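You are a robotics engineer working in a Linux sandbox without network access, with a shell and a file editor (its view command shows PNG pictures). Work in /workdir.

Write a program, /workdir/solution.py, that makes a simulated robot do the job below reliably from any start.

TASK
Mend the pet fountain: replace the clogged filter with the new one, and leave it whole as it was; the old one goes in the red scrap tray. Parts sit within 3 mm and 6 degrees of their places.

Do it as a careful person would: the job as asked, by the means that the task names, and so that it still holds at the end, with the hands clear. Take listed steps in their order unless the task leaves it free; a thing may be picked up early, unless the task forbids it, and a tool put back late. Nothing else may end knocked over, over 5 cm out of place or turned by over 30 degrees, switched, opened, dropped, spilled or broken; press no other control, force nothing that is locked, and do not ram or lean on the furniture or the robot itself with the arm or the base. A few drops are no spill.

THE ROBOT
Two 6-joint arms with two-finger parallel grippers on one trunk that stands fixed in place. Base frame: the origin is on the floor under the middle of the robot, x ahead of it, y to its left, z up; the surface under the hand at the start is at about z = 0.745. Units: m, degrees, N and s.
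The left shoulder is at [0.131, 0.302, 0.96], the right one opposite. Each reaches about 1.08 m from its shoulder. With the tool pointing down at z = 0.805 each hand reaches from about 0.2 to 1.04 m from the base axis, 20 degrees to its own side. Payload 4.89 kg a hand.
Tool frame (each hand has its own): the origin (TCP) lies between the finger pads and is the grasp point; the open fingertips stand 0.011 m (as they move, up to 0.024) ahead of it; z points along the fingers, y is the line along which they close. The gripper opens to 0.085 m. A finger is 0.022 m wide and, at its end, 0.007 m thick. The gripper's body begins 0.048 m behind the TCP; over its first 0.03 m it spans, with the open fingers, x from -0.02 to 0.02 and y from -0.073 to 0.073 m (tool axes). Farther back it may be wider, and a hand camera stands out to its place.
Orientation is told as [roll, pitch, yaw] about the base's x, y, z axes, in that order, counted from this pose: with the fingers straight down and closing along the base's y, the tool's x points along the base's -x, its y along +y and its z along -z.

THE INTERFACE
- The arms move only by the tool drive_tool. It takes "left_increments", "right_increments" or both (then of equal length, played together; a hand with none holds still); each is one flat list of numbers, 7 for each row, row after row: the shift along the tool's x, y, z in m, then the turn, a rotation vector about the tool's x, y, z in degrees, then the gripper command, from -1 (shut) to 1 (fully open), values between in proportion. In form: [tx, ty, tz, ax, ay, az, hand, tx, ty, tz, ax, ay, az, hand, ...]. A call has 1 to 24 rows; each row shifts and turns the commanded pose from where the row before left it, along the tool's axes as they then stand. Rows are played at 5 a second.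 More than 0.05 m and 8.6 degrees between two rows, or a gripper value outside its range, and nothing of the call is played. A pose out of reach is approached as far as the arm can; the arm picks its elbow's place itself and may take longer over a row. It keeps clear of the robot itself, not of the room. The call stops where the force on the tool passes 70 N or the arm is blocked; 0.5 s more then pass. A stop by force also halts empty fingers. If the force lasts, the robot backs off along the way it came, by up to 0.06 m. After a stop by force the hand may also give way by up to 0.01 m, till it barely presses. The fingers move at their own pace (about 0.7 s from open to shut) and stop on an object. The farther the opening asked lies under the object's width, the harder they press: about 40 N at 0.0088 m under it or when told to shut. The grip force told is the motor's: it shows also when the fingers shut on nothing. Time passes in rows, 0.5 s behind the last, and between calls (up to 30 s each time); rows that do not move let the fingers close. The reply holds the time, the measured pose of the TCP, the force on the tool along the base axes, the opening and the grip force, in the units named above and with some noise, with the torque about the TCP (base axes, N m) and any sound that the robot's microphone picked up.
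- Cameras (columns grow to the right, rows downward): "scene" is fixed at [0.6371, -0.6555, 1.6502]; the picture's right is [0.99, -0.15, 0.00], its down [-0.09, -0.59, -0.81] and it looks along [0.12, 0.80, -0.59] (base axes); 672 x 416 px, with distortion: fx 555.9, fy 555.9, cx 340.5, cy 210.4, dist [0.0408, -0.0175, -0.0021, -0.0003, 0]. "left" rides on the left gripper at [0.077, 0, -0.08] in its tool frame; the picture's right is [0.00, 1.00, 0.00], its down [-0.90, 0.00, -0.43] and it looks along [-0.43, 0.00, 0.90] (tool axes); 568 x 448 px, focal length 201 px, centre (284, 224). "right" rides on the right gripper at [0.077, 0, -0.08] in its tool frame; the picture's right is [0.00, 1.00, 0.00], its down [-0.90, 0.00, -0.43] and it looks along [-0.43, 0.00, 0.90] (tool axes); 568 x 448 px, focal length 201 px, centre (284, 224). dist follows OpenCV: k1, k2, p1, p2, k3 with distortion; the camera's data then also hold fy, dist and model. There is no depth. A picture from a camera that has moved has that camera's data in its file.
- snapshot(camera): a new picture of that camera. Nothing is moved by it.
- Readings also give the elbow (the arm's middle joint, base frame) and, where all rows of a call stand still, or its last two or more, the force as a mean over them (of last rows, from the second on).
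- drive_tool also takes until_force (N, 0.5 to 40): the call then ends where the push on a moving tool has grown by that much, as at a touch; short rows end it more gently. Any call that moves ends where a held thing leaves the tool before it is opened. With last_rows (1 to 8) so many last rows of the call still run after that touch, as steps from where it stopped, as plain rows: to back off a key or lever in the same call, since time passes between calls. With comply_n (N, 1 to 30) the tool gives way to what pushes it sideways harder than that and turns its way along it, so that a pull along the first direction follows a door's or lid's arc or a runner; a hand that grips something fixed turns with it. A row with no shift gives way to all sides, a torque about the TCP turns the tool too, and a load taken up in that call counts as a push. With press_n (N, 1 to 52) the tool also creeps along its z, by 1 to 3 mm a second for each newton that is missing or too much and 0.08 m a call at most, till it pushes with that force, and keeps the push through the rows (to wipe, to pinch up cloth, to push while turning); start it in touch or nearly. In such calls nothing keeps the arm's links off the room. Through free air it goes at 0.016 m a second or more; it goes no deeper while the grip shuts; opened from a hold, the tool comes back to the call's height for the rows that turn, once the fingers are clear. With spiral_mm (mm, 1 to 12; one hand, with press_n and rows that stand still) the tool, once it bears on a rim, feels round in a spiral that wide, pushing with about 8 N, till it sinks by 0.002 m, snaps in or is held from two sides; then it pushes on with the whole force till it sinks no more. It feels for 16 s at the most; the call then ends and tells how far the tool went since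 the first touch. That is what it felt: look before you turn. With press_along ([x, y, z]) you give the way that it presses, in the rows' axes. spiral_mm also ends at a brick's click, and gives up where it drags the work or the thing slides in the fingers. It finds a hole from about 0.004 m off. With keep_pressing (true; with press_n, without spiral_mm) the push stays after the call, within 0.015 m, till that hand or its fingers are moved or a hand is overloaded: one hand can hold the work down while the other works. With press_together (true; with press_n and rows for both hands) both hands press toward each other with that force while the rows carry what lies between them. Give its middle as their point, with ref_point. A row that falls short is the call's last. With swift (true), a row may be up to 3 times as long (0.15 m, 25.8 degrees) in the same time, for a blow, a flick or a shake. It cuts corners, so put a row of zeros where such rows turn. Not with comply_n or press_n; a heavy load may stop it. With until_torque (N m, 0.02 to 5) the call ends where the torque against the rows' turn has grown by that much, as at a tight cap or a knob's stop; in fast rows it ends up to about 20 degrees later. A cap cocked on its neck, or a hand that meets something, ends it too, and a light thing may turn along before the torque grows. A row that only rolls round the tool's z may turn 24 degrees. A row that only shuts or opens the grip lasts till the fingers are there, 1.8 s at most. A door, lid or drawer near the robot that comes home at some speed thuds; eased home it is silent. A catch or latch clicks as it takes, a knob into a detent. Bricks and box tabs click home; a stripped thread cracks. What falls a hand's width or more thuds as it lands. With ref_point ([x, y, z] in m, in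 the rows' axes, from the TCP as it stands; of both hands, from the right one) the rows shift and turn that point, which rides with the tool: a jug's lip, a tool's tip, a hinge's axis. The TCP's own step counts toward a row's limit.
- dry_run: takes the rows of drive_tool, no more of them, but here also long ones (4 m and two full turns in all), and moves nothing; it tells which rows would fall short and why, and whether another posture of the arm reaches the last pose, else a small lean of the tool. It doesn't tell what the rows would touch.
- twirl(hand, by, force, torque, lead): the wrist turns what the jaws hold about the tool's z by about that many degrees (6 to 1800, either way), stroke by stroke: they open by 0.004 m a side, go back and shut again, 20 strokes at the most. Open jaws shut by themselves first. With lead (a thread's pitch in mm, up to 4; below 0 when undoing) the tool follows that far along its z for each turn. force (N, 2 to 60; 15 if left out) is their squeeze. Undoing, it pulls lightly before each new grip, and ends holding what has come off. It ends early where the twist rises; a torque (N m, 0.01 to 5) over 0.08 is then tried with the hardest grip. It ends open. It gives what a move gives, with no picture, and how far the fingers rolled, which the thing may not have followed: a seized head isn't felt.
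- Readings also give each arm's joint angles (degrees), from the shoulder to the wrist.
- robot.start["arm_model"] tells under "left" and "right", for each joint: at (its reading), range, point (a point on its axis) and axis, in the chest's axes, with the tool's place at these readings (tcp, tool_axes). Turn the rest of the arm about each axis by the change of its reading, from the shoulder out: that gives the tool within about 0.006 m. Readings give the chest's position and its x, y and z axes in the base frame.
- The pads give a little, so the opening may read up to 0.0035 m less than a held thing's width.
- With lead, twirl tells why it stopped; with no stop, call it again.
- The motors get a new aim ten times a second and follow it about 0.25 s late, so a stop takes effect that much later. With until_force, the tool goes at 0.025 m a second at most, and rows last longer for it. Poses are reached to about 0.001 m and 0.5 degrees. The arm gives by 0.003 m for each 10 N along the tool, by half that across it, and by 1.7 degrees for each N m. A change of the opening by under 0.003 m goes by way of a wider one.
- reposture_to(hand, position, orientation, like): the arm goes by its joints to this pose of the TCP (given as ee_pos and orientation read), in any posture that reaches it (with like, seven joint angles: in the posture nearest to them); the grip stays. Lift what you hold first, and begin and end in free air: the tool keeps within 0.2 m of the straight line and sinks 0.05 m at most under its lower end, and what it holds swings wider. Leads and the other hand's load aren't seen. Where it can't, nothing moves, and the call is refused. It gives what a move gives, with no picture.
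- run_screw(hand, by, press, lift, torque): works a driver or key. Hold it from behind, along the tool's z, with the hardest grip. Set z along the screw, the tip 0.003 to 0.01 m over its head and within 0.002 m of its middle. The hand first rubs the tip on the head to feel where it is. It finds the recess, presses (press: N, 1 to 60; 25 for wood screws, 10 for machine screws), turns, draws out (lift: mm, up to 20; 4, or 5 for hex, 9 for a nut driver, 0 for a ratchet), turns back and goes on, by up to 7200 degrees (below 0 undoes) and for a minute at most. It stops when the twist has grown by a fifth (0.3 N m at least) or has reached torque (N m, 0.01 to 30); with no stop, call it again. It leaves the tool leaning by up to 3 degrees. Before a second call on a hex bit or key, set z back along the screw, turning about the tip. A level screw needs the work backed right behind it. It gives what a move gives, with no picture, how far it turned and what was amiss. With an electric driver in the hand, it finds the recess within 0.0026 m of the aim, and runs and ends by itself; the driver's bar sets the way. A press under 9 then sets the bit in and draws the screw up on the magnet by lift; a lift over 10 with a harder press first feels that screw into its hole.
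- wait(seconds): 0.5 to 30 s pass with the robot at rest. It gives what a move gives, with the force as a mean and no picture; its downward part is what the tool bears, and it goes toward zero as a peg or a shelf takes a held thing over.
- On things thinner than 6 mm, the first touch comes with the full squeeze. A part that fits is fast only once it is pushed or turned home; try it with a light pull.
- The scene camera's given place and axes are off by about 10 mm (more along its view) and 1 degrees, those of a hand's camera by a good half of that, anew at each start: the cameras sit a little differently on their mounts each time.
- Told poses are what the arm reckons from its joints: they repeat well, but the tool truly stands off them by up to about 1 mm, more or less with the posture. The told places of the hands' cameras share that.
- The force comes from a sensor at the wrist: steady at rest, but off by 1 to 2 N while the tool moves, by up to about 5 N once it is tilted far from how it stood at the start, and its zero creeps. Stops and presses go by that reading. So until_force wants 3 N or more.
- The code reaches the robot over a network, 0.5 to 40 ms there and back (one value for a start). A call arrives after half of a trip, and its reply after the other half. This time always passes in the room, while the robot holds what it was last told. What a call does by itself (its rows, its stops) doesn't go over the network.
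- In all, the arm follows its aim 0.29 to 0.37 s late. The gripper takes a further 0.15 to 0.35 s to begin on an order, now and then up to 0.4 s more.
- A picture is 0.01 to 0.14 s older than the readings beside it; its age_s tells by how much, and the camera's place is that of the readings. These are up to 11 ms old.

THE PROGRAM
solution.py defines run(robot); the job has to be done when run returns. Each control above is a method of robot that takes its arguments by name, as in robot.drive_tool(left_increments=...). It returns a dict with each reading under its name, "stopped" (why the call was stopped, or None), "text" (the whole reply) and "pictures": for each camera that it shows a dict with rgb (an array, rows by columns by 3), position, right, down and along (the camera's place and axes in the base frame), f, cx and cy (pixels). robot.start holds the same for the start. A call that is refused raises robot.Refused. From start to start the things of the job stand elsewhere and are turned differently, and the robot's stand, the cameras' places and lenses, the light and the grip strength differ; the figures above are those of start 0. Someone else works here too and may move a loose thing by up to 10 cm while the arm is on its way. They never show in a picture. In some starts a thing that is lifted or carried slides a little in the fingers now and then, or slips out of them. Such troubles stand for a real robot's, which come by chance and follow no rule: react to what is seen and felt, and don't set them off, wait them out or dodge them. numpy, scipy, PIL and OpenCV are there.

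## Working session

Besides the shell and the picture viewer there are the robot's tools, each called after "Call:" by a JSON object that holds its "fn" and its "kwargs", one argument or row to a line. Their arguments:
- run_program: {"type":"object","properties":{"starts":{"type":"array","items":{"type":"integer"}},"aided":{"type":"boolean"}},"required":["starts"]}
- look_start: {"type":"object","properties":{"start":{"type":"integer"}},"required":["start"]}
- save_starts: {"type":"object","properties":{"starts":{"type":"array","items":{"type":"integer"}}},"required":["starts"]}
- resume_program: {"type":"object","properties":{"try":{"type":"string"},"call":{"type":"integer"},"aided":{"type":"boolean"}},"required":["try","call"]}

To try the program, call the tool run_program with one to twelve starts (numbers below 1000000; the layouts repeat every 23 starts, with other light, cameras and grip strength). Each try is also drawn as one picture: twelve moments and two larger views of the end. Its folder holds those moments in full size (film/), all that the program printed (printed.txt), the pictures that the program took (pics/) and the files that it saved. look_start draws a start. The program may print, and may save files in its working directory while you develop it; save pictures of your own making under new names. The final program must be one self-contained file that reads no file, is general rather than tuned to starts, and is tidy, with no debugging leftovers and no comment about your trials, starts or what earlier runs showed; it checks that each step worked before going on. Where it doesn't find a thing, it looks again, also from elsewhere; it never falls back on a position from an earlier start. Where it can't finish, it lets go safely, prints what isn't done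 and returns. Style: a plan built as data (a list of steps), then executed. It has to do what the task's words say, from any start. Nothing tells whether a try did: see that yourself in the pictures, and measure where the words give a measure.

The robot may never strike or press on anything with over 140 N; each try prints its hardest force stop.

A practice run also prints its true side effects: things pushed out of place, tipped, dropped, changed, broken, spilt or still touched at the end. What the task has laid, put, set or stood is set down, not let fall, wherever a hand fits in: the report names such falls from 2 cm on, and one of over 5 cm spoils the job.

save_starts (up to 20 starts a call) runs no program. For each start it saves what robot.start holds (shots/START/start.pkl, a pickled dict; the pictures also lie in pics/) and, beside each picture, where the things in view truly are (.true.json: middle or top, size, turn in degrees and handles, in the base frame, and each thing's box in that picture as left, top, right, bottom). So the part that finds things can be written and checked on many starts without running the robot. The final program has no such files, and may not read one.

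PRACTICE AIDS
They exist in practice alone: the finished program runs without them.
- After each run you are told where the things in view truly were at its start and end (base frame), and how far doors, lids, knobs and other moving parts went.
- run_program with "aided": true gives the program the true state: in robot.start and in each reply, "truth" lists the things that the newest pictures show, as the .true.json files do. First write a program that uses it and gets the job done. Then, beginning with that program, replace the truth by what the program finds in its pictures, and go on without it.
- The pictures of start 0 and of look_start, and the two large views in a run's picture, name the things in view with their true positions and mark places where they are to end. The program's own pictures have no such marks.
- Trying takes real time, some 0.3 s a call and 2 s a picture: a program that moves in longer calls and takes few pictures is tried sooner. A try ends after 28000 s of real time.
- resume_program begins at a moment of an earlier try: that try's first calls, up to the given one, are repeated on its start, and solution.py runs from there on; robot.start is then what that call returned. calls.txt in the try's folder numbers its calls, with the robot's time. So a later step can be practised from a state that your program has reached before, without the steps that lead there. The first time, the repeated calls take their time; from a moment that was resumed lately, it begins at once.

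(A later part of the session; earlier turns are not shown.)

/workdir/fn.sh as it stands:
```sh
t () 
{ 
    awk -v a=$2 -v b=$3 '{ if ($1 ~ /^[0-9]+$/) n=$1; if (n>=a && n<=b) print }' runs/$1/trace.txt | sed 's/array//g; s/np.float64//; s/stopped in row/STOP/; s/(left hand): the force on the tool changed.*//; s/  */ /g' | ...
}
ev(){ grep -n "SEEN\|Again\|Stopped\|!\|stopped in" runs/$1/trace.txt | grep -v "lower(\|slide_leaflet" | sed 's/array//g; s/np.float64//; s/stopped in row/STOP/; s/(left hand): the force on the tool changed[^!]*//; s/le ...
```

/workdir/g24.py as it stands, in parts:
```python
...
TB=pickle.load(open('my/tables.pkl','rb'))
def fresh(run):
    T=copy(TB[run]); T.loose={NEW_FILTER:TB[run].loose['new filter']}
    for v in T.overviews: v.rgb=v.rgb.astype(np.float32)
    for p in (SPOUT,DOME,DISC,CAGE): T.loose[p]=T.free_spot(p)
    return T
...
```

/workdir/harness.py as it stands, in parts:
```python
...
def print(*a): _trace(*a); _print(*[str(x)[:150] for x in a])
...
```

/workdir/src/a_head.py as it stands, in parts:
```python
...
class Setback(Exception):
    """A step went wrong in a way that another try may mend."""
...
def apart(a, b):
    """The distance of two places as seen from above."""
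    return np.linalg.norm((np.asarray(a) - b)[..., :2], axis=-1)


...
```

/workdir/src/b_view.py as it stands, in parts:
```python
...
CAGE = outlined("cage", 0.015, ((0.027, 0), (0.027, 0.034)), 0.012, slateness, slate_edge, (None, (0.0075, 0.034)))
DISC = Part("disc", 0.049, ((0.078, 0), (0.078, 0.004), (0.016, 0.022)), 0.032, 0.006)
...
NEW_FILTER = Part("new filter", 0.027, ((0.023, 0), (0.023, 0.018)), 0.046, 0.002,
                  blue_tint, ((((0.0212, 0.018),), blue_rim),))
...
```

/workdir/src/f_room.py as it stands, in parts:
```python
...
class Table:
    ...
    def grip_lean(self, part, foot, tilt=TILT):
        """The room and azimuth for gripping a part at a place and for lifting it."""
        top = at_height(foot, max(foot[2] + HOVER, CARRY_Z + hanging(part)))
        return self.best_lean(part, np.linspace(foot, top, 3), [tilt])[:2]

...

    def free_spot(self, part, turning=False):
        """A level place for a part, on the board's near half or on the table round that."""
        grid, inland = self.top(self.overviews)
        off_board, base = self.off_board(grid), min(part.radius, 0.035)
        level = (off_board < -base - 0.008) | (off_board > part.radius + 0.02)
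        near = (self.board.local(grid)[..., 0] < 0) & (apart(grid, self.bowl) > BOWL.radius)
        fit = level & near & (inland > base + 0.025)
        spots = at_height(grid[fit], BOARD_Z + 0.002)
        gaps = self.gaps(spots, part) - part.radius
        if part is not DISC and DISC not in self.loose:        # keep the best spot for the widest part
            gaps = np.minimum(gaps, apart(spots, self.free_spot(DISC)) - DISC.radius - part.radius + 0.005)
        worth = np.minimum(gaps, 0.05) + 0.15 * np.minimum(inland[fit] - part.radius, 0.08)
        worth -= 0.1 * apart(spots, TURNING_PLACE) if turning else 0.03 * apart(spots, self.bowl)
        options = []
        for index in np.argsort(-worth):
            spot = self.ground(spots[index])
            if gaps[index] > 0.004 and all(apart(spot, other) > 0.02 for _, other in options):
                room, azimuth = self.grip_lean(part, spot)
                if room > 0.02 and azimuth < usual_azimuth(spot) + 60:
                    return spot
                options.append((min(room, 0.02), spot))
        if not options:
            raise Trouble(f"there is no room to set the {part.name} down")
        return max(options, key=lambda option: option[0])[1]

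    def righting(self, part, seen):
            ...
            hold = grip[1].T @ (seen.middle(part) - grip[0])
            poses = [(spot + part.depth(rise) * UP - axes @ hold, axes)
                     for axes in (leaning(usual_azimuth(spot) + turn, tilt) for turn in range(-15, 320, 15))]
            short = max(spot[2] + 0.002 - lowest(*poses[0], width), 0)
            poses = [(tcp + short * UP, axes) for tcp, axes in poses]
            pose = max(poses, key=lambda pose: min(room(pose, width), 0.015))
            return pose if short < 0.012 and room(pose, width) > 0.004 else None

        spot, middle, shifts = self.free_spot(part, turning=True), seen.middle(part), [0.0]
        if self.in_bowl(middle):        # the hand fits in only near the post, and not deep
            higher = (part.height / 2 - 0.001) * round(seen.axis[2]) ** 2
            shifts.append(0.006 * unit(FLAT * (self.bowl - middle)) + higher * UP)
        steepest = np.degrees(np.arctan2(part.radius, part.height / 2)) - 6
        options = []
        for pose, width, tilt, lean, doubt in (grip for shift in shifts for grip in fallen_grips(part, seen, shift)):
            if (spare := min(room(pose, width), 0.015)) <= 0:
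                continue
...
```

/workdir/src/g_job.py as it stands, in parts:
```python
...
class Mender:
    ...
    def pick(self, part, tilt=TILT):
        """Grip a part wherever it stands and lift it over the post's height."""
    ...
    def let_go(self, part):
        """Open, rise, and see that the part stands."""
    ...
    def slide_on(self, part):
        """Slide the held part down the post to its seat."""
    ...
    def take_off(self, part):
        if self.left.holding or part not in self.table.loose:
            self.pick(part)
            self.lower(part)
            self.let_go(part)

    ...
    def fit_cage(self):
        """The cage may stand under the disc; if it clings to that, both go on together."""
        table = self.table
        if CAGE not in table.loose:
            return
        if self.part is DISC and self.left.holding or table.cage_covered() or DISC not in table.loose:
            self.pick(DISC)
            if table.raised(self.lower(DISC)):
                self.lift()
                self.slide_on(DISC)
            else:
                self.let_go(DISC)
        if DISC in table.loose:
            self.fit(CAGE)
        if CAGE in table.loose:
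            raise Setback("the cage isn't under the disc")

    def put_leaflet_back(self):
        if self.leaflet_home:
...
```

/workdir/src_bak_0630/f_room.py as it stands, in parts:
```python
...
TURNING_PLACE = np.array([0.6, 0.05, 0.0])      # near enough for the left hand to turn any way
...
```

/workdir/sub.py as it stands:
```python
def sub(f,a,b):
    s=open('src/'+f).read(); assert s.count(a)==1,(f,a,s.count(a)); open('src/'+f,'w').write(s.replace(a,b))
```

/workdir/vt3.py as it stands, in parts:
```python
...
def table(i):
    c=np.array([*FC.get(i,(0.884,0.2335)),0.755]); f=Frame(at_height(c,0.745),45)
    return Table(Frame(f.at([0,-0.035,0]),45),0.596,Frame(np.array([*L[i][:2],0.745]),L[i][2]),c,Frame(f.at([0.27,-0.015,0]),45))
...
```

```bash
cd /workdir && . ./fn.sh; t 033_start123 78 262 190 | grep -v "travel \[\|sight bowl\|find_"
```

```text
 78 119.3 l take_off(disc)/pick(disc) [0.9166, 0.195, 0.882] F [0.3, 0.1, 0.1] w 0.0541 0.0 
 sight disc [0.92 0.199 0.805] 0.015 -> (([0.9199, 0.1981, 0.8049]), (1.0), 0.2)
 80 121.8 l take_off(disc)/pick(disc)/descend(disc) [0.9166, 0.195, 0.8374] F [1.1, -1.0, 0.5] w 0.0541 0.0 {'until_force': 6} 
 sight disc [0.92 0.198 0.805] 0.015 -> (([0.9196, 0.1981, 0.8046]), (0.94), 0.5)
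 82 123.3 l take_off(disc)/pick(disc)/grasp(disc)/open_to [0.9166, 0.195, 0.8371] F [1.2, -0.9, -0.1] w 0.032 30.7 
 83 125.3 l take_off(disc)/pick(disc)/lift/carry [0.9168, 0.1953, 0.9414] F [1.0, 0.2, -1.6] w 0.032 30.3 
 sight disc [0.738 0.082 0.909] 0.015 -> (([0.7382, 0.0816, 0.9095]), (1.0), 0.6)
 86 128.8 l take_off(disc)/lower(disc)/carry [0.7354, 0.0793, 0.8722] F [1.9, -0.5, -1.1] w 0.032 30.4 
 87 131.8 l take_off(disc)/lower(disc)/carry [0.7359, 0.0795, 0.8216] F [2.0, -0.1, 0.6] w 0.032 30.0 {'until_force': 3} STOP 12 
 88 133.0 l take_off(disc)/let_go(disc)/open_to [0.7359, 0.0795, 0.8216] F [1.4, -0.7, -0.2] w 0.0525 0.0 
 89 134.4 l take_off(disc)/let_go(disc) [0.7359, 0.0796, 0.9017] F [1.8, -0.1, -0.1] w 0.0525 0.1 
 sight disc [0.739 0.082 0.789] 0.02 -> (([0.7395, 0.0823, 0.7897]), (1.0), 0.0)
 sight clogged filter [0.92 0.198 0.783] 0.02 -> (([0.9199, 0.1984, 0.7829]), 0.8, 0.0)
 94 139.6 l scrap(clogged)/pick(clogged) [0.9116, 0.1948, 0.8535] F [1.8, -0.6, -0.3] w 0.0685 0.1 
 sight clogged filter [0.92 0.198 0.783] 0.015 -> (([0.9198, 0.1979, 0.7824]), 0.92, 0.0)
 96 142.1 l scrap(clogged)/pick(clogged)/descend(clogged) [0.9116, 0.1947, 0.8085] F [2.6, -0.5, -0.2] w 0.0685 0.1 {'until_force': 6} 
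 sight clogged filter [0.92 0.198 0.783] 0.015 -> (([0.9198, 0.1979, 0.7827]), 0.92, 0.0)
 98 144.0 l scrap(clogged)/pick(clogged)/grasp(clogged)/open_to [0.9116, 0.1947, 0.8086] F [2.5, -0.5, -0.2] w 0.0451 27.9 
 99 146.0 l scrap(clogged)/pick(clogged)/lift/carry [0.9111, 0.195, 0.9007] F [1.8, -0.2, -1.5] w 0.0451 28.0 
 sight clogged filter [0.998 0.269 0.874] 0.015 -> (([0.9981, 0.269 , 0.8739]), 1.0, 0.0)
102 149.4 l scrap(clogged)/carry [1.0987, 0.3622, 0.8244] F [1.8, -0.3, -0.5] w 0.0451 28.7 
 sight clogged filter [1.107 0.365 0.798] 0.015 -> (([1.107 , 0.3653, 0.7995]), 1.0, 0.0)
104 152.5 l scrap(clogged)/carry [1.0984, 0.3619, 0.7858] F [2.4, -0.6, 0.1] w 0.0451 27.6 {'until_force': 3} STOP 12 
105 153.7 l scrap(clogged)/open_to [1.0984, 0.3619, 0.7857] F [2.5, -1.2, -0.1] w 0.0563 0.1 
106 155.3 l scrap(clogged) [1.0668, 0.3506, 0.8431] F [1.9, -0.5, -0.7] w 0.0563 0.0 
 sight clogged filter [1.107 0.365 0.761] 0.03 -> (([1.1057, 0.3655, 0.7616]), 0.99, 0.0)
108 156.9 l scrap(clogged)/carry [0.9905, 0.2658, 0.9205] F [2.1, 0.1, -0.9] w 0.0563 0.0 
 sight new filter [ 0.79 -0.128 0.755] 0.02 -> (([ 0.7895, -0.1289, 0.7556]), 1.0, 0.0)
112 162.1 l fit(new)/pick(new) [0.7865, -0.1285, 0.8281] F [2.3, -0.8, 0.0] w 0.0685 0.0 
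 sight new filter [ 0.79 -0.129 0.755] 0.015 -> (([ 0.7892, -0.1289, 0.7554]), 1.0, 0.0)
114 164.7 l fit(new)/pick(new)/descend(new) [0.7863, -0.1287, 0.7823] F [1.9, -0.1, -0.1] w 0.0685 0.1 {'until_force': 6} 
 sight new filter [ 0.789 -0.129 0.755] 0.015 -> (([ 0.7896, -0.1291, 0.7554]), 1.0, 0.0)
116 166.8 l fit(new)/pick(new)/grasp(new)/open_to [0.7863, -0.1288, 0.7825] F [2.3, -0.7, 0.3] w 0.0445 21.2 
117 169.2 l fit(new)/pick(new)/lift/carry [0.7861, -0.1285, 0.903] F [2.4, -0.8, -0.9] w 0.0445 21.0 
 sight new filter [0.92 0.198 0.876] 0.015 -> (([0.9204, 0.1981, 0.8765]), 1.0, 0.0)
120 172.6 l fit(new)/slide_on(new) [0.9181, 0.1957, 0.9017] F [1.2, -0.3, -0.3] w 0.0445 21.7 
121 177.5 l fit(new)/slide_on(new)/push_home(new) [0.9177, 0.1955, 0.8095] F [1.2, -0.3, 1.1] w 0.0445 21.9 {'until_force': 8} STOP 21 
122 178.7 l fit(new)/slide_on(new)/let_go(new)/open_to [0.9177, 0.1954, 0.8095] F [1.1, -0.1, 0.2] w 0.0666 0.2 
123 180.1 l fit(new)/slide_on(new)/let_go(new) [0.917, 0.1959, 0.8891] F [1.0, -0.1, -0.4] w 0.0666 0.1 
 sight new filter [0.92 0.198 0.783] 0.02 -> (([0.9201, 0.1982, 0.7828]), 1.0, 0.0)
 sight disc [0.739 0.082 0.789] 0.02 -> (([0.7393, 0.0823, 0.79 ]), (1.0), 0.2)
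128 184.5 l fit_cage/pick(disc) [0.735, 0.0801, 0.8658] F [1.9, -0.6, 0.2] w 0.0544 0.1 
 sight disc [0.739 0.082 0.789] 0.015 -> (([0.7395, 0.0822, 0.7895]), (1.0), 0.1)
130 187.0 l fit_cage/pick(disc)/descend(disc) [0.7348, 0.0795, 0.8213] F [1.8, -0.8, 0.5] w 0.0544 0.1 {'until_force': 6} 
 sight disc [0.739 0.082 0.789] 0.015 -> (([0.7392, 0.0822, 0.7896]), (1.0), 0.6)
132 189.1 l fit_cage/pick(disc)/grasp(disc)/open_to [0.7347, 0.0795, 0.8212] F [1.5, -0.7, 0.2] w 0.032 35.9 
133 191.3 l fit_cage/pick(disc)/lift/carry [0.7348, 0.08, 0.9419] F [1.8, -0.7, -1.4] w 0.032 35.6 
 sight disc [0.576 0.188 0.909] 0.015 -> (([0.5767, 0.1887, 0.9094]), (1.0), 0.5)
136 195.0 l fit_cage/lower(disc)/carry [0.5728, 0.1834, 0.8612] F [0.7, -0.4, -1.2] w 0.032 35.3 
137 198.0 l fit_cage/lower(disc)/carry [0.574, 0.1832, 0.8111] F [0.7, -0.2, 1.0] w 0.032 35.5 {'until_force': 3} STOP 12 
138 200.4 l fit_cage/lift/carry [0.5732, 0.1833, 0.9414] F [1.1, -0.4, -1.8] w 0.032 35.5 
 sight disc [0.83 0.107 0.909] 0.015 -> (([0.8295, 0.1068, 0.9085]), (1.0), 0.5)
143 207.1 l fit_cage/slide_on(disc) [0.9172, 0.1939, 0.9416] F [1.2, -1.0, -0.5] w 0.032 35.5 
 sight disc [0.921 0.198 0.909] 0.015 -> (([0.9209, 0.1978, 0.91 ]), (1.0), 0.7)
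145 208.0 l fit_cage/slide_on(disc) [0.9162, 0.194, 0.94] F [1.6, -1.3, -1.3] w 0.032 35.5 
146 213.5 l fit_cage/slide_on(disc)/push_home(disc) [0.9169, 0.1943, 0.8323] F [1.2, -0.6, 0.3] w 0.032 35.7 {'until_force': 8} STOP 23 
147 214.7 l fit_cage/slide_on(disc)/let_go(disc)/open_to [0.9157, 0.1945, 0.8323] F [1.3, -0.3, 0.3] w 0.0518 0.1 
148 216.1 l fit_cage/slide_on(disc)/let_go(disc) [0.9163, 0.194, 0.912] F [1.7, -0.3, -0.2] w 0.0518 0.0 
 sight disc [0.921 0.198 0.805] 0.02 -> (([0.9204, 0.1983, 0.8008]), (1.0), 0.2)
Again: fit the cage, as the cage isn't under the disc.
 sight disc [0.92 0.198 0.805] 0.02 -> (([0.9206, 0.1983, 0.8009]), (1.0), 0.1)
152 218.9 l fit_cage/pick(disc) [0.9172, 0.1951, 0.8828] F [1.4, -0.6, 0.6] w 0.0544 0.0 
 sight disc [0.921 0.198 0.805] 0.015 -> (([0.9206, 0.1981, 0.8009]), (1.0), 0.1)
154 221.6 l fit_cage/pick(disc)/descend(disc) [0.9172, 0.1952, 0.8371] F [1.3, -0.2, -0.2] w 0.0544 0.0 {'until_force': 6} 
 sight disc [0.921 0.198 0.805] 0.015 -> (([0.9209, 0.198 , 0.8006]), (1.0), 0.1)
156 223.1 l fit_cage/pick(disc)/grasp(disc)/open_to [0.9171, 0.1953, 0.8373] F [1.3, -0.3, 0.3] w 0.032 29.0 
157 225.1 l fit_cage/pick(disc)/lift/carry [0.9173, 0.1949, 0.9406] F [0.7, -0.2, -1.6] w 0.032 28.9 
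 sight disc [0.738 0.081 0.909] 0.015 -> (([0.7372, 0.0812, 0.9051]), (1.0), 0.1)
160 228.7 l fit_cage/lower(disc)/carry [0.7362, 0.0782, 0.8749] F [1.4, 0.1, -0.6] w 0.032 35.4 
161 232.2 l fit_cage/lower(disc)/carry [0.7361, 0.0783, 0.8131] F [2.2, -0.5, 0.8] w 0.032 35.3 {'until_force': 3} STOP 15 
162 233.4 l fit_cage/let_go(disc)/open_to [0.7361, 0.0784, 0.813] F [1.0, -0.3, 0.0] w 0.0518 0.0 
163 234.8 l fit_cage/let_go(disc) [0.7359, 0.0787, 0.893] F [1.2, -0.1, -0.5] w 0.0518 0.2 
 sight disc [0.739 0.082 0.777] 0.02 -> (([0.7338, 0.0798, 0.773 ]), (1.0), 14.0)
Again: fit the cage, as the disc doesn't stand where it was put.
 sight disc [0.921 0.198 0.805] 0.01 -> None
 sight disc [0.739 0.082 0.755] 0.25 -> (([0.7336, 0.0796, 0.7733]), (1.0), 14.1)
 sight disc [0.921 0.198 0.805] 0.09 -> None
 sight disc [0.739 0.082 0.789] 0.25 -> (([0.7336, 0.0796, 0.7733]), (1.0), 14.1)
174 253.3 l recover(disc)/stand_up(disc)/move_out(disc)/descend(disc) [0.7442, 0.0799, 0.8089] F [-1.0, 0.7, -0.2] w 0.048 0.0 {'until_force': 6} 
175 254.7 l recover(disc)/stand_up(disc)/move_out(disc)/grasp(disc)/open_to [0.7442, 0.0799, 0.8089] F [-1.4, 0.8, 0.0] w 0.032 28.4 
179 263.0 l recover(disc)/stand_up(disc)/move_out(disc) [0.6978, 0.0798, 0.8269] F [0.2, -0.3, -0.8] w 0.032 29.3 {'until_force': 3} STOP 9 
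180 264.4 l recover(disc)/stand_up(disc)/move_out(disc)/open_to [0.6976, 0.0798, 0.827] F [0.2, 0.0, 0.5] w 0.0573 0.1 
181 265.9 l recover(disc)/stand_up(disc)/move_out(disc) [0.6974, 0.0799, 0.9068] F [0.3, -0.7, -0.4] w 0.0573 0.0 
 sight disc [0.921 0.198 0.805] 0.01 -> None
 sight disc [0.698 0.079 0.755] 0.25 -> (([0.6942, 0.0823, 0.7804]), (1.0), 19.4)
 sight disc [0.921 0.198 0.805] 0.09 -> None
 sight disc [0.698 0.079 0.789] 0.25 -> (([0.6942, 0.0823, 0.7804]), (1.0), 19.4)
191 286.8 l recover(disc)/stand_up(disc)/move_out(disc)/descend(disc) [0.7086, 0.0809, 0.8134] F [-1.4, 0.6, -0.1] w 0.0483 0.0 {'until_force': 6} 
192 288.2 l recover(disc)/stand_up(disc)/move_out(disc)/grasp(disc)/open_to [0.7085, 0.0808, 0.8134] F [-1.7, 0.6, -0.2] w 0.0307 28.5 
196 296.1 l recover(disc)/stand_up(disc)/move_out(disc) [0.6974, 0.0803, 0.825] F [-0.3, 0.0, -0.7] w 0.0307 28.6 {'until_force': 3} STOP 10 
197 297.3 l recover(disc)/stand_up(disc)/move_out(disc)/open_to [0.6974, 0.0801, 0.8255] F [0.2, -0.2, 0.1] w 0.0576 0.0 
198 298.7 l recover(disc)/stand_up(disc)/move_out(disc) [0.6968, 0.0804, 0.9052] F [0.3, 0.0, -0.5] w 0.0576 0.1 
 sight disc [0.921 0.197 0.805] 0.01 -> None
 sight disc [0.698 0.079 0.755] 0.25 -> (([0.6938, 0.0828, 0.78 ]), (1.0), 19.3)
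 sight disc [0.921 0.197 0.805] 0.09 -> None
 sight disc [0.698 0.079 0.789] 0.25 -> (([0.6938, 0.0828, 0.78 ]), (1.0), 19.3)
208 320.6 l recover(disc)/stand_up(disc)/move_out(disc)/descend(disc) [0.7084, 0.0815, 0.8142] F [-1.5, 0.7, -1.1] w 0.0483 0.0 {'until_force': 6} 
209 322.6 l recover(disc)/stand_up(disc)/move_out(disc)/grasp(disc)/open_to [0.7084, 0.0815, 0.8142] F [-1.4, 1.2, -0.8] w 0.032 35.5 
213 330.6 l recover(disc)/stand_up(disc)/move_out(disc) [0.6981, 0.08, 0.8259] F [0.4, 0.3, -0.8] w 0.032 34.9 {'until_force': 3} STOP 9 
214 331.9 l recover(disc)/stand_up(disc)/move_out(disc)/open_to [0.698, 0.08, 0.8263] F [0.3, -0.3, -0.1] w 0.0573 0.1 
215 333.4 l recover(disc)/stand_up(disc)/move_out(disc) [0.6975, 0.0799, 0.9063] F [0.1, 0.0, -0.3] w 0.0573 0.1 
 sight disc [0.921 0.198 0.805] 0.01 -> None
 sight disc [0.699 0.079 0.755] 0.25 -> (([0.6929, 0.0812, 0.7804]), (1.0), 19.6)
 sight disc [0.921 0.198 0.805] 0.09 -> None
 sight disc [0.699 0.079 0.789] 0.25 -> (([0.6929, 0.0812, 0.7804]), (1.0), 19.6)
225 355.4 l recover(disc)/stand_up(disc)/move_out(disc)/descend(disc) [0.7079, 0.0802, 0.8139] F [-1.2, 0.8, -0.3] w 0.048 0.1 {'until_force': 6} 
226 356.8 l recover(disc)/stand_up(disc)/move_out(disc)/grasp(disc)/open_to [0.7079, 0.0803, 0.8138] F [-1.6, 0.1, -0.7] w 0.032 28.8 
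230 365.3 l recover(disc)/stand_up(disc)/move_out(disc) [0.6976, 0.0803, 0.8258] F [0.4, -0.5, -1.1] w 0.0317 28.0 {'until_force': 3} STOP 10 
231 366.7 l recover(disc)/stand_up(disc)/move_out(disc)/open_to [0.6976, 0.0803, 0.8258] F [0.3, -0.4, 0.1] w 0.0573 0.0 
232 368.1 l recover(disc)/stand_up(disc)/move_out(disc) [0.698, 0.0798, 0.906] F [-0.2, -0.8, -0.3] w 0.0573 0.1 
 sight disc [0.921 0.198 0.805] 0.01 -> None
 sight disc [0.698 0.079 0.755] 0.25 -> (([0.693 , 0.0829, 0.7804]), (1.0), 19.4)
 sight disc [0.921 0.198 0.805] 0.09 -> None
 sight disc [0.698 0.079 0.789] 0.25 -> (([0.693 , 0.0829, 0.7804]), (1.0), 19.4)
242 390.0 l recover(disc)/stand_up(disc)/move_out(disc)/descend(disc) [0.7065, 0.0817, 0.8142] F [-1.7, 0.4, -0.2] w 0.048 0.2 {'until_force': 6} 
243 391.4 l recover(disc)/stand_up(disc)/move_out(disc)/grasp(disc)/open_to [0.7065, 0.0817, 0.8142] F [-1.7, 0.4, -0.4] w 0.032 29.2 
247 399.4 l recover(disc)/stand_up(disc)/move_out(disc) [0.6976, 0.0796, 0.8269] F [0.3, -0.2, -1.2] w 0.032 28.3 {'until_force': 3} STOP 10 
248 400.8 l recover(disc)/stand_up(disc)/move_out(disc)/open_to [0.6975, 0.0796, 0.8274] F [-0.3, -0.7, 0.0] w 0.0573 0.2 
249 402.2 l recover(disc)/stand_up(disc)/move_out(disc) [0.6971, 0.0798, 0.9073] F [0.0, -0.4, -0.4] w 0.0573 0.0 
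 sight disc [0.921 0.198 0.805] 0.01 -> None
 sight disc [0.699 0.078 0.755] 0.25 -> (([0.6923, 0.0805, 0.7809]), (1.0), 19.6)
 sight disc [0.921 0.198 0.805] 0.09 -> None
 sight disc [0.699 0.078 0.789] 0.25 -> (([0.6923, 0.0805, 0.7809]), (1.0), 19.6)
259 424.0 l recover(disc)/stand_up(disc)/move_out(disc)/descend(disc) [0.7066, 0.0792, 0.8147] F [-1.1, 0.6, 0.0] w 0.048 0.0 {'until_force': 6} 
260 426.0 l recover(disc)/stand_up(disc)/move_out(disc)/grasp(disc)/open_to [0.7066, 0.0793, 0.8147] F [-1.5, 0.4, 0.0] w 0.0307 28.1 
```

View /workdir/runs/033_start123/film.png

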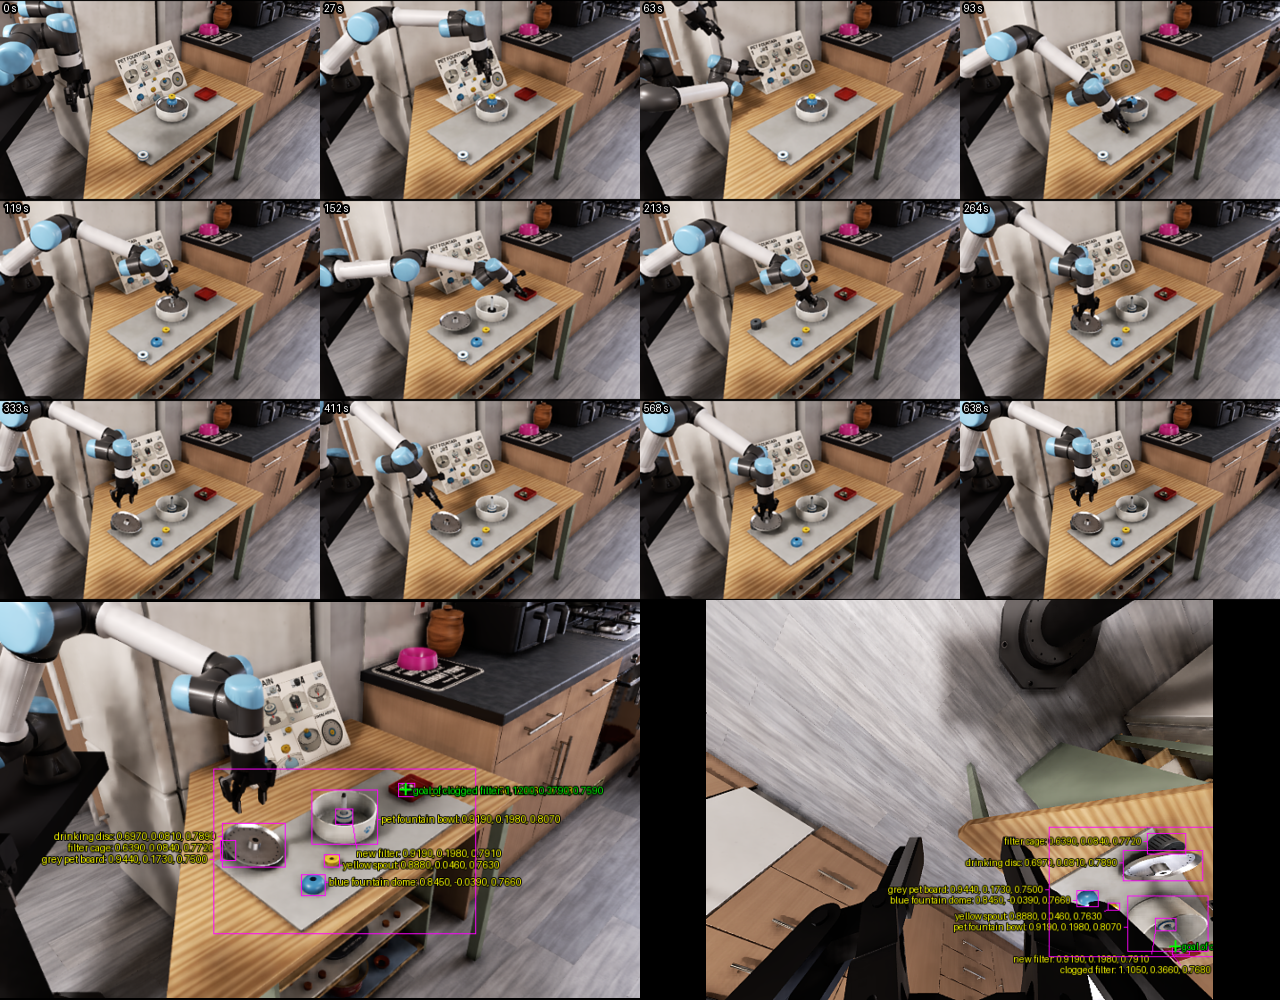

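```bash
cd /workdir && . ./fn.sh; t 033_start123 136 146 190; echo; t 033_start123 262 400 190 | grep -v "travel \[\|sight bowl\|find_\|None" | head -30; grep -l "isn't under" runs/0[23]*/trace.txt; grep -c "fit_cage/slide_on(disc)/push_home" runs/03*/trace.txt | awk -F: '{s+=($2>0)} END {print s, NR}';  grep -c "fit_cage/let_go(disc)/open_to" runs/03*/trace.txt | awk -F: '{s+=($2>0)} END {print s, NR}'; grep -c "take_off(cage)/pick(cage)/grasp" runs/03*/trace.txt | awk -F: '{s+=($2>0)} END {print s, NR}'
```

```text
136 195.0 l fit_cage/lower(disc)/carry [0.5728, 0.1834, 0.8612] F [0.7, -0.4, -1.2] w 0.032 35.3 
137 198.0 l fit_cage/lower(disc)/carry [0.574, 0.1832, 0.8111] F [0.7, -0.2, 1.0] w 0.032 35.5 {'until_force': 3} STOP 12 
138 200.4 l fit_cage/lift/carry [0.5732, 0.1833, 0.9414] F [1.1, -0.4, -1.8] w 0.032 35.5 
139 202.6 l fit_cage/slide_on(disc)/bring/travel [0.599, 0.0497, 0.9678] F [0.3, 0.7, -1.4] w 0.032 35.1 
140 203.6 l fit_cage/slide_on(disc)/bring/travel [0.6002, 0.0499, 0.9676] F [0.7, 0.2, -1.3] w 0.032 35.8 
141 205.4 l fit_cage/slide_on(disc)/bring/travel [0.8259, 0.103, 0.9408] F [1.5, -0.4, -1.5] w 0.032 35.1 
 sight disc [0.83 0.107 0.909] 0.015 -> (([0.8295, 0.1068, 0.9085]), (1.0), 0.5)
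 sight bowl [0.92 0.199 0.756] 0.01 -> (([0.9205, 0.1981, 0.7558]), 0.9, 0.0)
143 207.1 l fit_cage/slide_on(disc) [0.9172, 0.1939, 0.9416] F [1.2, -1.0, -0.5] w 0.032 35.5 
 sight disc [0.921 0.198 0.909] 0.015 -> (([0.9209, 0.1978, 0.91 ]), (1.0), 0.7)
145 208.0 l fit_cage/slide_on(disc) [0.9162, 0.194, 0.94] F [1.6, -1.3, -1.3] w 0.032 35.5 
146 213.5 l fit_cage/slide_on(disc)/push_home(disc) [0.9169, 0.1943, 0.8323] F [1.2, -0.6, 0.3] w 0.032 35.7 {'until_force': 8} STOP 23 

264 434.1 l recover(disc)/stand_up(disc)/move_out(disc) [0.6977, 0.0798, 0.8332] F [-0.2, 0.3, 0.1] w 0.0224 0.1 {'until_force': 3} STOP 8 
265 435.5 l recover(disc)/stand_up(disc)/move_out(disc)/open_to [0.6975, 0.0798, 0.8334] F [0.1, 0.0, -0.3] w 0.0538 0.1 
Again: fit the cage, as it slipped out of the fingers.
 sight disc [0.698 0.078 0.755] 0.25 -> (([0.6957, 0.0818, 0.7802]), (1.0), 19.0)
 sight disc [0.698 0.078 0.789] 0.25 -> (([0.6957, 0.0818, 0.7802]), (1.0), 19.0)
275 457.6 l recover(disc)/stand_up(disc)/move_out(disc)/descend(disc) [0.7096, 0.0805, 0.8132] F [-2.0, 1.2, -0.1] w 0.0483 0.1 {'until_force': 6} 
276 459.6 l recover(disc)/stand_up(disc)/move_out(disc)/grasp(disc)/open_to [0.7096, 0.0805, 0.8132] F [-2.1, 1.1, -0.1] w 0.0317 35.1 
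280 467.5 l recover(disc)/stand_up(disc)/move_out(disc) [0.6984, 0.0799, 0.8253] F [0.1, -0.5, -1.6] w 0.0314 35.4 {'until_force': 3} STOP 10 
281 468.7 l recover(disc)/stand_up(disc)/move_out(disc)/open_to [0.6971, 0.0798, 0.8256] F [0.3, -0.6, -0.7] w 0.0576 0.1 
282 470.1 l recover(disc)/stand_up(disc)/move_out(disc) [0.6971, 0.0806, 0.906] F [0.0, -0.3, -0.2] w 0.0576 0.1 
 sight disc [0.699 0.079 0.789] 0.25 -> (([0.6932, 0.0826, 0.7801]), (1.0), 19.4)
292 491.7 l recover(disc)/stand_up(disc)/move_out(disc)/descend(disc) [0.7074, 0.0818, 0.8137] F [-1.9, 0.8, 0.1] w 0.0486 0.1 {'until_force': 6} 
293 492.9 l recover(disc)/stand_up(disc)/move_out(disc)/grasp(disc)/open_to [0.7074, 0.0818, 0.8138] F [-1.9, 0.4, -0.4] w 0.0317 30.0 
297 500.9 l recover(disc)/stand_up(disc)/move_out(disc) [0.6971, 0.0799, 0.8248] F [-0.1, -0.2, -1.5] w 0.0317 30.2 {'until_force': 3} STOP 10 
298 502.1 l recover(disc)/stand_up(disc)/move_out(disc)/open_to [0.697, 0.0799, 0.826] F [-0.1, -0.6, 0.1] w 0.0573 0.0 
299 503.5 l recover(disc)/stand_up(disc)/move_out(disc) [0.6974, 0.0799, 0.9059] F [-0.1, -0.2, -0.2] w 0.0573 0.0 
 sight disc [0.698 0.079 0.755] 0.25 -> (([0.6937, 0.0824, 0.7803]), (1.0), 19.4)
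 sight disc [0.698 0.079 0.789] 0.25 -> (([0.6937, 0.0824, 0.7803]), (1.0), 19.4)
309 525.3 l recover(disc)/stand_up(disc)/move_out(disc)/descend(disc) [0.7077, 0.0815, 0.815] F [-1.7, 0.6, -1.2] w 0.048 0.1 {'until_force': 6} 
310 526.7 l recover(disc)/stand_up(disc)/move_out(disc)/grasp(disc)/open_to [0.7077, 0.0815, 0.8148] F [-1.7, 0.3, -1.2] w 0.032 29.0 
314 534.5 l recover(disc)/stand_up(disc)/move_out(disc) [0.6968, 0.08, 0.8265] F [-0.5, 0.2, -1.4] w 0.0317 34.7 {'until_force': 3} STOP 9 
315 536.0 l recover(disc)/stand_up(disc)/move_out(disc)/open_to [0.697, 0.0801, 0.8275] F [0.1, -0.2, -0.4] w 0.057 0.0 
316 537.4 l recover(disc)/stand_up(disc)/move_out(disc) [0.6971, 0.0802, 0.907] F [0.3, 0.2, -0.8] w 0.057 0.1 
 sight disc [0.698 0.078 0.755] 0.25 -> (([0.6935, 0.0818, 0.7806]), (1.0), 19.4)
 sight disc [0.698 0.078 0.789] 0.25 -> (([0.6935, 0.0818, 0.7806]), (1.0), 19.4)
326 558.6 l recover(disc)/stand_up(disc)/move_out(disc)/descend(disc) [0.7074, 0.0812, 0.8145] F [-2.2, 0.5, -0.1] w 0.048 0.0 {'until_force': 6} 
327 559.9 l recover(disc)/stand_up(disc)/move_out(disc)/grasp(disc)/open_to [0.7067, 0.0811, 0.8145] F [-2.0, 0.8, 0.9] w 0.0314 31.9 
331 567.9 l recover(disc)/stand_up(disc)/move_out(disc) [0.6971, 0.0797, 0.8259] F [0.8, -0.5, -0.8] w 0.0314 31.5 {'until_force': 3} STOP 10 
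332 569.3 l recover(disc)/stand_up(disc)/move_out(disc)/open_to [0.6971, 0.0797, 0.8259] F [0.3, -0.3, 0.6] w 0.0576 0.0 
333 570.7 l recover(disc)/stand_up(disc)/move_out(disc) [0.6977, 0.0798, 0.9058] F [0.2, -0.6, -0.6] w 0.0576 0.2 
runs/033_start123/trace.txt
21 48
21 48
6 48
```

```bash
cd /workdir && python - <<'E'
from sub import sub
sub('g_job.py','''        if CAGE in table.loose:
            raise Setback("the cage isn't under the disc")
''','''        if CAGE in table.loose:
            self.unseen = [CAGE]
            raise Setback("the cage isn't under the disc")
''')
sub('f_room.py','''        worth -= 0.1 * apart(spots, TURNING_PLACE) if turning else 0.03 * apart(spots, self.bowl)
''','''        if righting and part is DISC:       # it may lean on a part that it hides
            worth += 0.5 * np.minimum(apart(spots, self.loose[DISC]), 0.2)
        worth -= 0.1 * apart(spots, TURNING_PLACE) if righting else 0.03 * apart(spots, self.bowl)
''')
sub('f_room.py','''def free_spot(self, part, turning=False)''','''def free_spot(self, part, righting=False)''')
sub('f_room.py','''self.free_spot(part, turning=True)''','''self.free_spot(part, righting=True)''')
E
cat > g27.py <<'E'
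from g24 import *
for run in TB:
    T=fresh(run); T.loose.pop(NEW_FILTER); T.loose.pop(CAGE); o=[]
    for k in range(3):
        s=T.free_spot(DISC,True); o.append('%s d %.2f room %.3f'%(s[:2].round(2),apart(s,T.loose[DISC]),T.grip_lean(DISC,s)[0])); T.loose[DISC]=s
    print(run[9:],*o,sep=' | ')
E
python g27.py
```

```text
90 | [0.63 0.09] d 0.19 room 0.034 | [ 0.78 -0.05] d 0.20 room 0.085 | [0.63 0.09] d 0.20 room 0.034
91 | [0.54 0.26] d 0.20 room 0.024 | [0.67 0.11] d 0.20 room 0.030 | [0.54 0.26] d 0.20 room 0.024
92 | [0.49 0.3 ] d 0.18 room 0.085 | [0.64 0.15] d 0.21 room 0.085 | [0.49 0.3 ] d 0.21 room 0.085
93 | [0.55 0.24] d 0.40 room 0.023 | [ 0.73 -0.01] d 0.31 room 0.084 | [0.55 0.24] d 0.31 room 0.023
94 | [0.63 0.09] d 0.20 room 0.034 | [ 0.78 -0.05] d 0.20 room 0.085 | [0.63 0.09] d 0.20 room 0.034
95 | [0.55 0.24] d 0.35 room 0.022 | [ 0.73 -0.01] d 0.31 room 0.083 | [0.55 0.24] d 0.31 room 0.022
96 | [0.65 0.07] d 0.20 room 0.030 | [0.84 0.02] d 0.20 room 0.085 | [0.65 0.07] d 0.20 room 0.030
97 | [ 0.78 -0.06] d 0.20 room 0.085 | [0.68 0.13] d 0.22 room 0.034 | [ 0.77 -0.05] d 0.20 room 0.085
98 | [0.63 0.09] d 0.21 room 0.037 | [ 0.77 -0.05] d 0.20 room 0.085 | [0.63 0.09] d 0.20 room 0.037
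99 | [0.66 0.06] d 0.20 room 0.041 | [0.86 0.02] d 0.20 room 0.085 | [0.66 0.06] d 0.20 room 0.041
100 | [0.56 0.17] d 0.20 room 0.025 | [0.74 0.08] d 0.20 room 0.036 | [0.56 0.17] d 0.20 room 0.025
101 | [ 0.77 -0.05] d 0.20 room 0.085 | [0.63 0.09] d 0.20 room 0.034 | [ 0.77 -0.05] d 0.20 room 0.085
102 | [ 0.79 -0.07] d 0.23 room 0.085 | [0.65 0.1 ] d 0.22 room 0.030 | [ 0.79 -0.07] d 0.22 room 0.085
103 | [ 0.57 -0.06] d 0.27 room 0.075 | [0.76 0.  ] d 0.20 room 0.085 | [ 0.57 -0.06] d 0.20 room 0.075
104 | [0.53 0.27] d 0.20 room 0.024 | [0.64 0.08] d 0.22 room 0.037 | [0.54 0.25] d 0.20 room 0.027
105 | [0.69 0.14] d 0.18 room 0.034 | [ 0.76 -0.04] d 0.20 room 0.085 | [0.69 0.14] d 0.20 room 0.034
106 | [0.56 0.16] d 0.17 room 0.031 | [0.72 0.04] d 0.20 room 0.032 | [0.58 0.17] d 0.20 room 0.025
107 | [ 0.58 -0.07] d 0.23 room 0.075 | [0.68 0.11] d 0.21 room 0.031 | [ 0.58 -0.07] d 0.21 room 0.075
108 | [0.56 0.23] d 0.32 room 0.023 | [0.8  0.02] d 0.32 room 0.085 | [0.56 0.23] d 0.32 room 0.023
109 | [0.69 0.07] d 0.20 room 0.039 | [0.57 0.24] d 0.20 room 0.020 | [0.69 0.07] d 0.20 room 0.039
110 | [0.63 0.09] d 0.18 room 0.036 | [ 0.78 -0.05] d 0.20 room 0.085 | [0.63 0.09] d 0.20 room 0.036
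111 | [0.73 0.06] d 0.21 room 0.085 | [0.65 0.25] d 0.21 room 0.085 | [0.73 0.06] d 0.21 room 0.085
112 | [ 0.76 -0.04] d 0.20 room 0.085 | [0.69 0.14] d 0.20 room 0.032 | [ 0.76 -0.04] d 0.20 room 0.085
```

```bash
cd /workdir && ls && cat build.sh && wc -l src/*.py && awk 'length>120' src/*.py && ./build.sh dev && python -c "import ast;ast.parse(open('solution.py').read())" && wc -l solution.py
```

```text
armm.py
aux2.py
build.sh
c1.py
c2.py
c3.py
cal0.py
clear.py
clear2.py
clear3.py
ds.py
ev.sh
exp.py
exp2.py
exp3.py
exp4.py
f1.py
f2.py
f3.py
f4.py
f5.py
f6.py
fn.sh
g1.py
g10.py
g11.py
g12.py
g13.py
g14.py
g15.py
g16.py
g17.py
g18.py
g19.py
g2.py
g20.py
g21.py
g22.py
g23.py
g24.py
g25.py
g26.py
g27.py
g3.py
g4.py
g5.py
g6.py
g7.py
g8.py
g9.py
geo.py
harness.py
hold.py
kin.py
leafs.py
lf.py
lib0.py
lib1.py
lib2.py
mont.py
my
ortho.py
pics
prof.py
r1.py
r2.py
r3.py
rp.py
runs
shots
solution.py
src
src_bak_0441
src_bak_0630
src_v1
start0
sub.py
summ.py
tj.py
tr.py
vface.py
vis0.py
vrad.py
vshow.py
vt.py
vt1.py
vt2.py
vt3.py
x_bowl.py
x_fall.py
x_slip.py
x_turn.py
#!/bin/sh
# build.sh [dev [extra.py]]
cd /workdir; cat src/*.py > solution.py
[ "$1" = dev ] && cat $2 harness.py >> solution.py
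python -c "import solution" && wc -l solution.py
   93 src/a_head.py
  243 src/b_view.py
  363 src/c_parts.py
  172 src/d_scene.py
  127 src/e_arm.py
  303 src/f_room.py
  525 src/g_job.py
 1826 total
1881 solution.py
1881 solution.py
```

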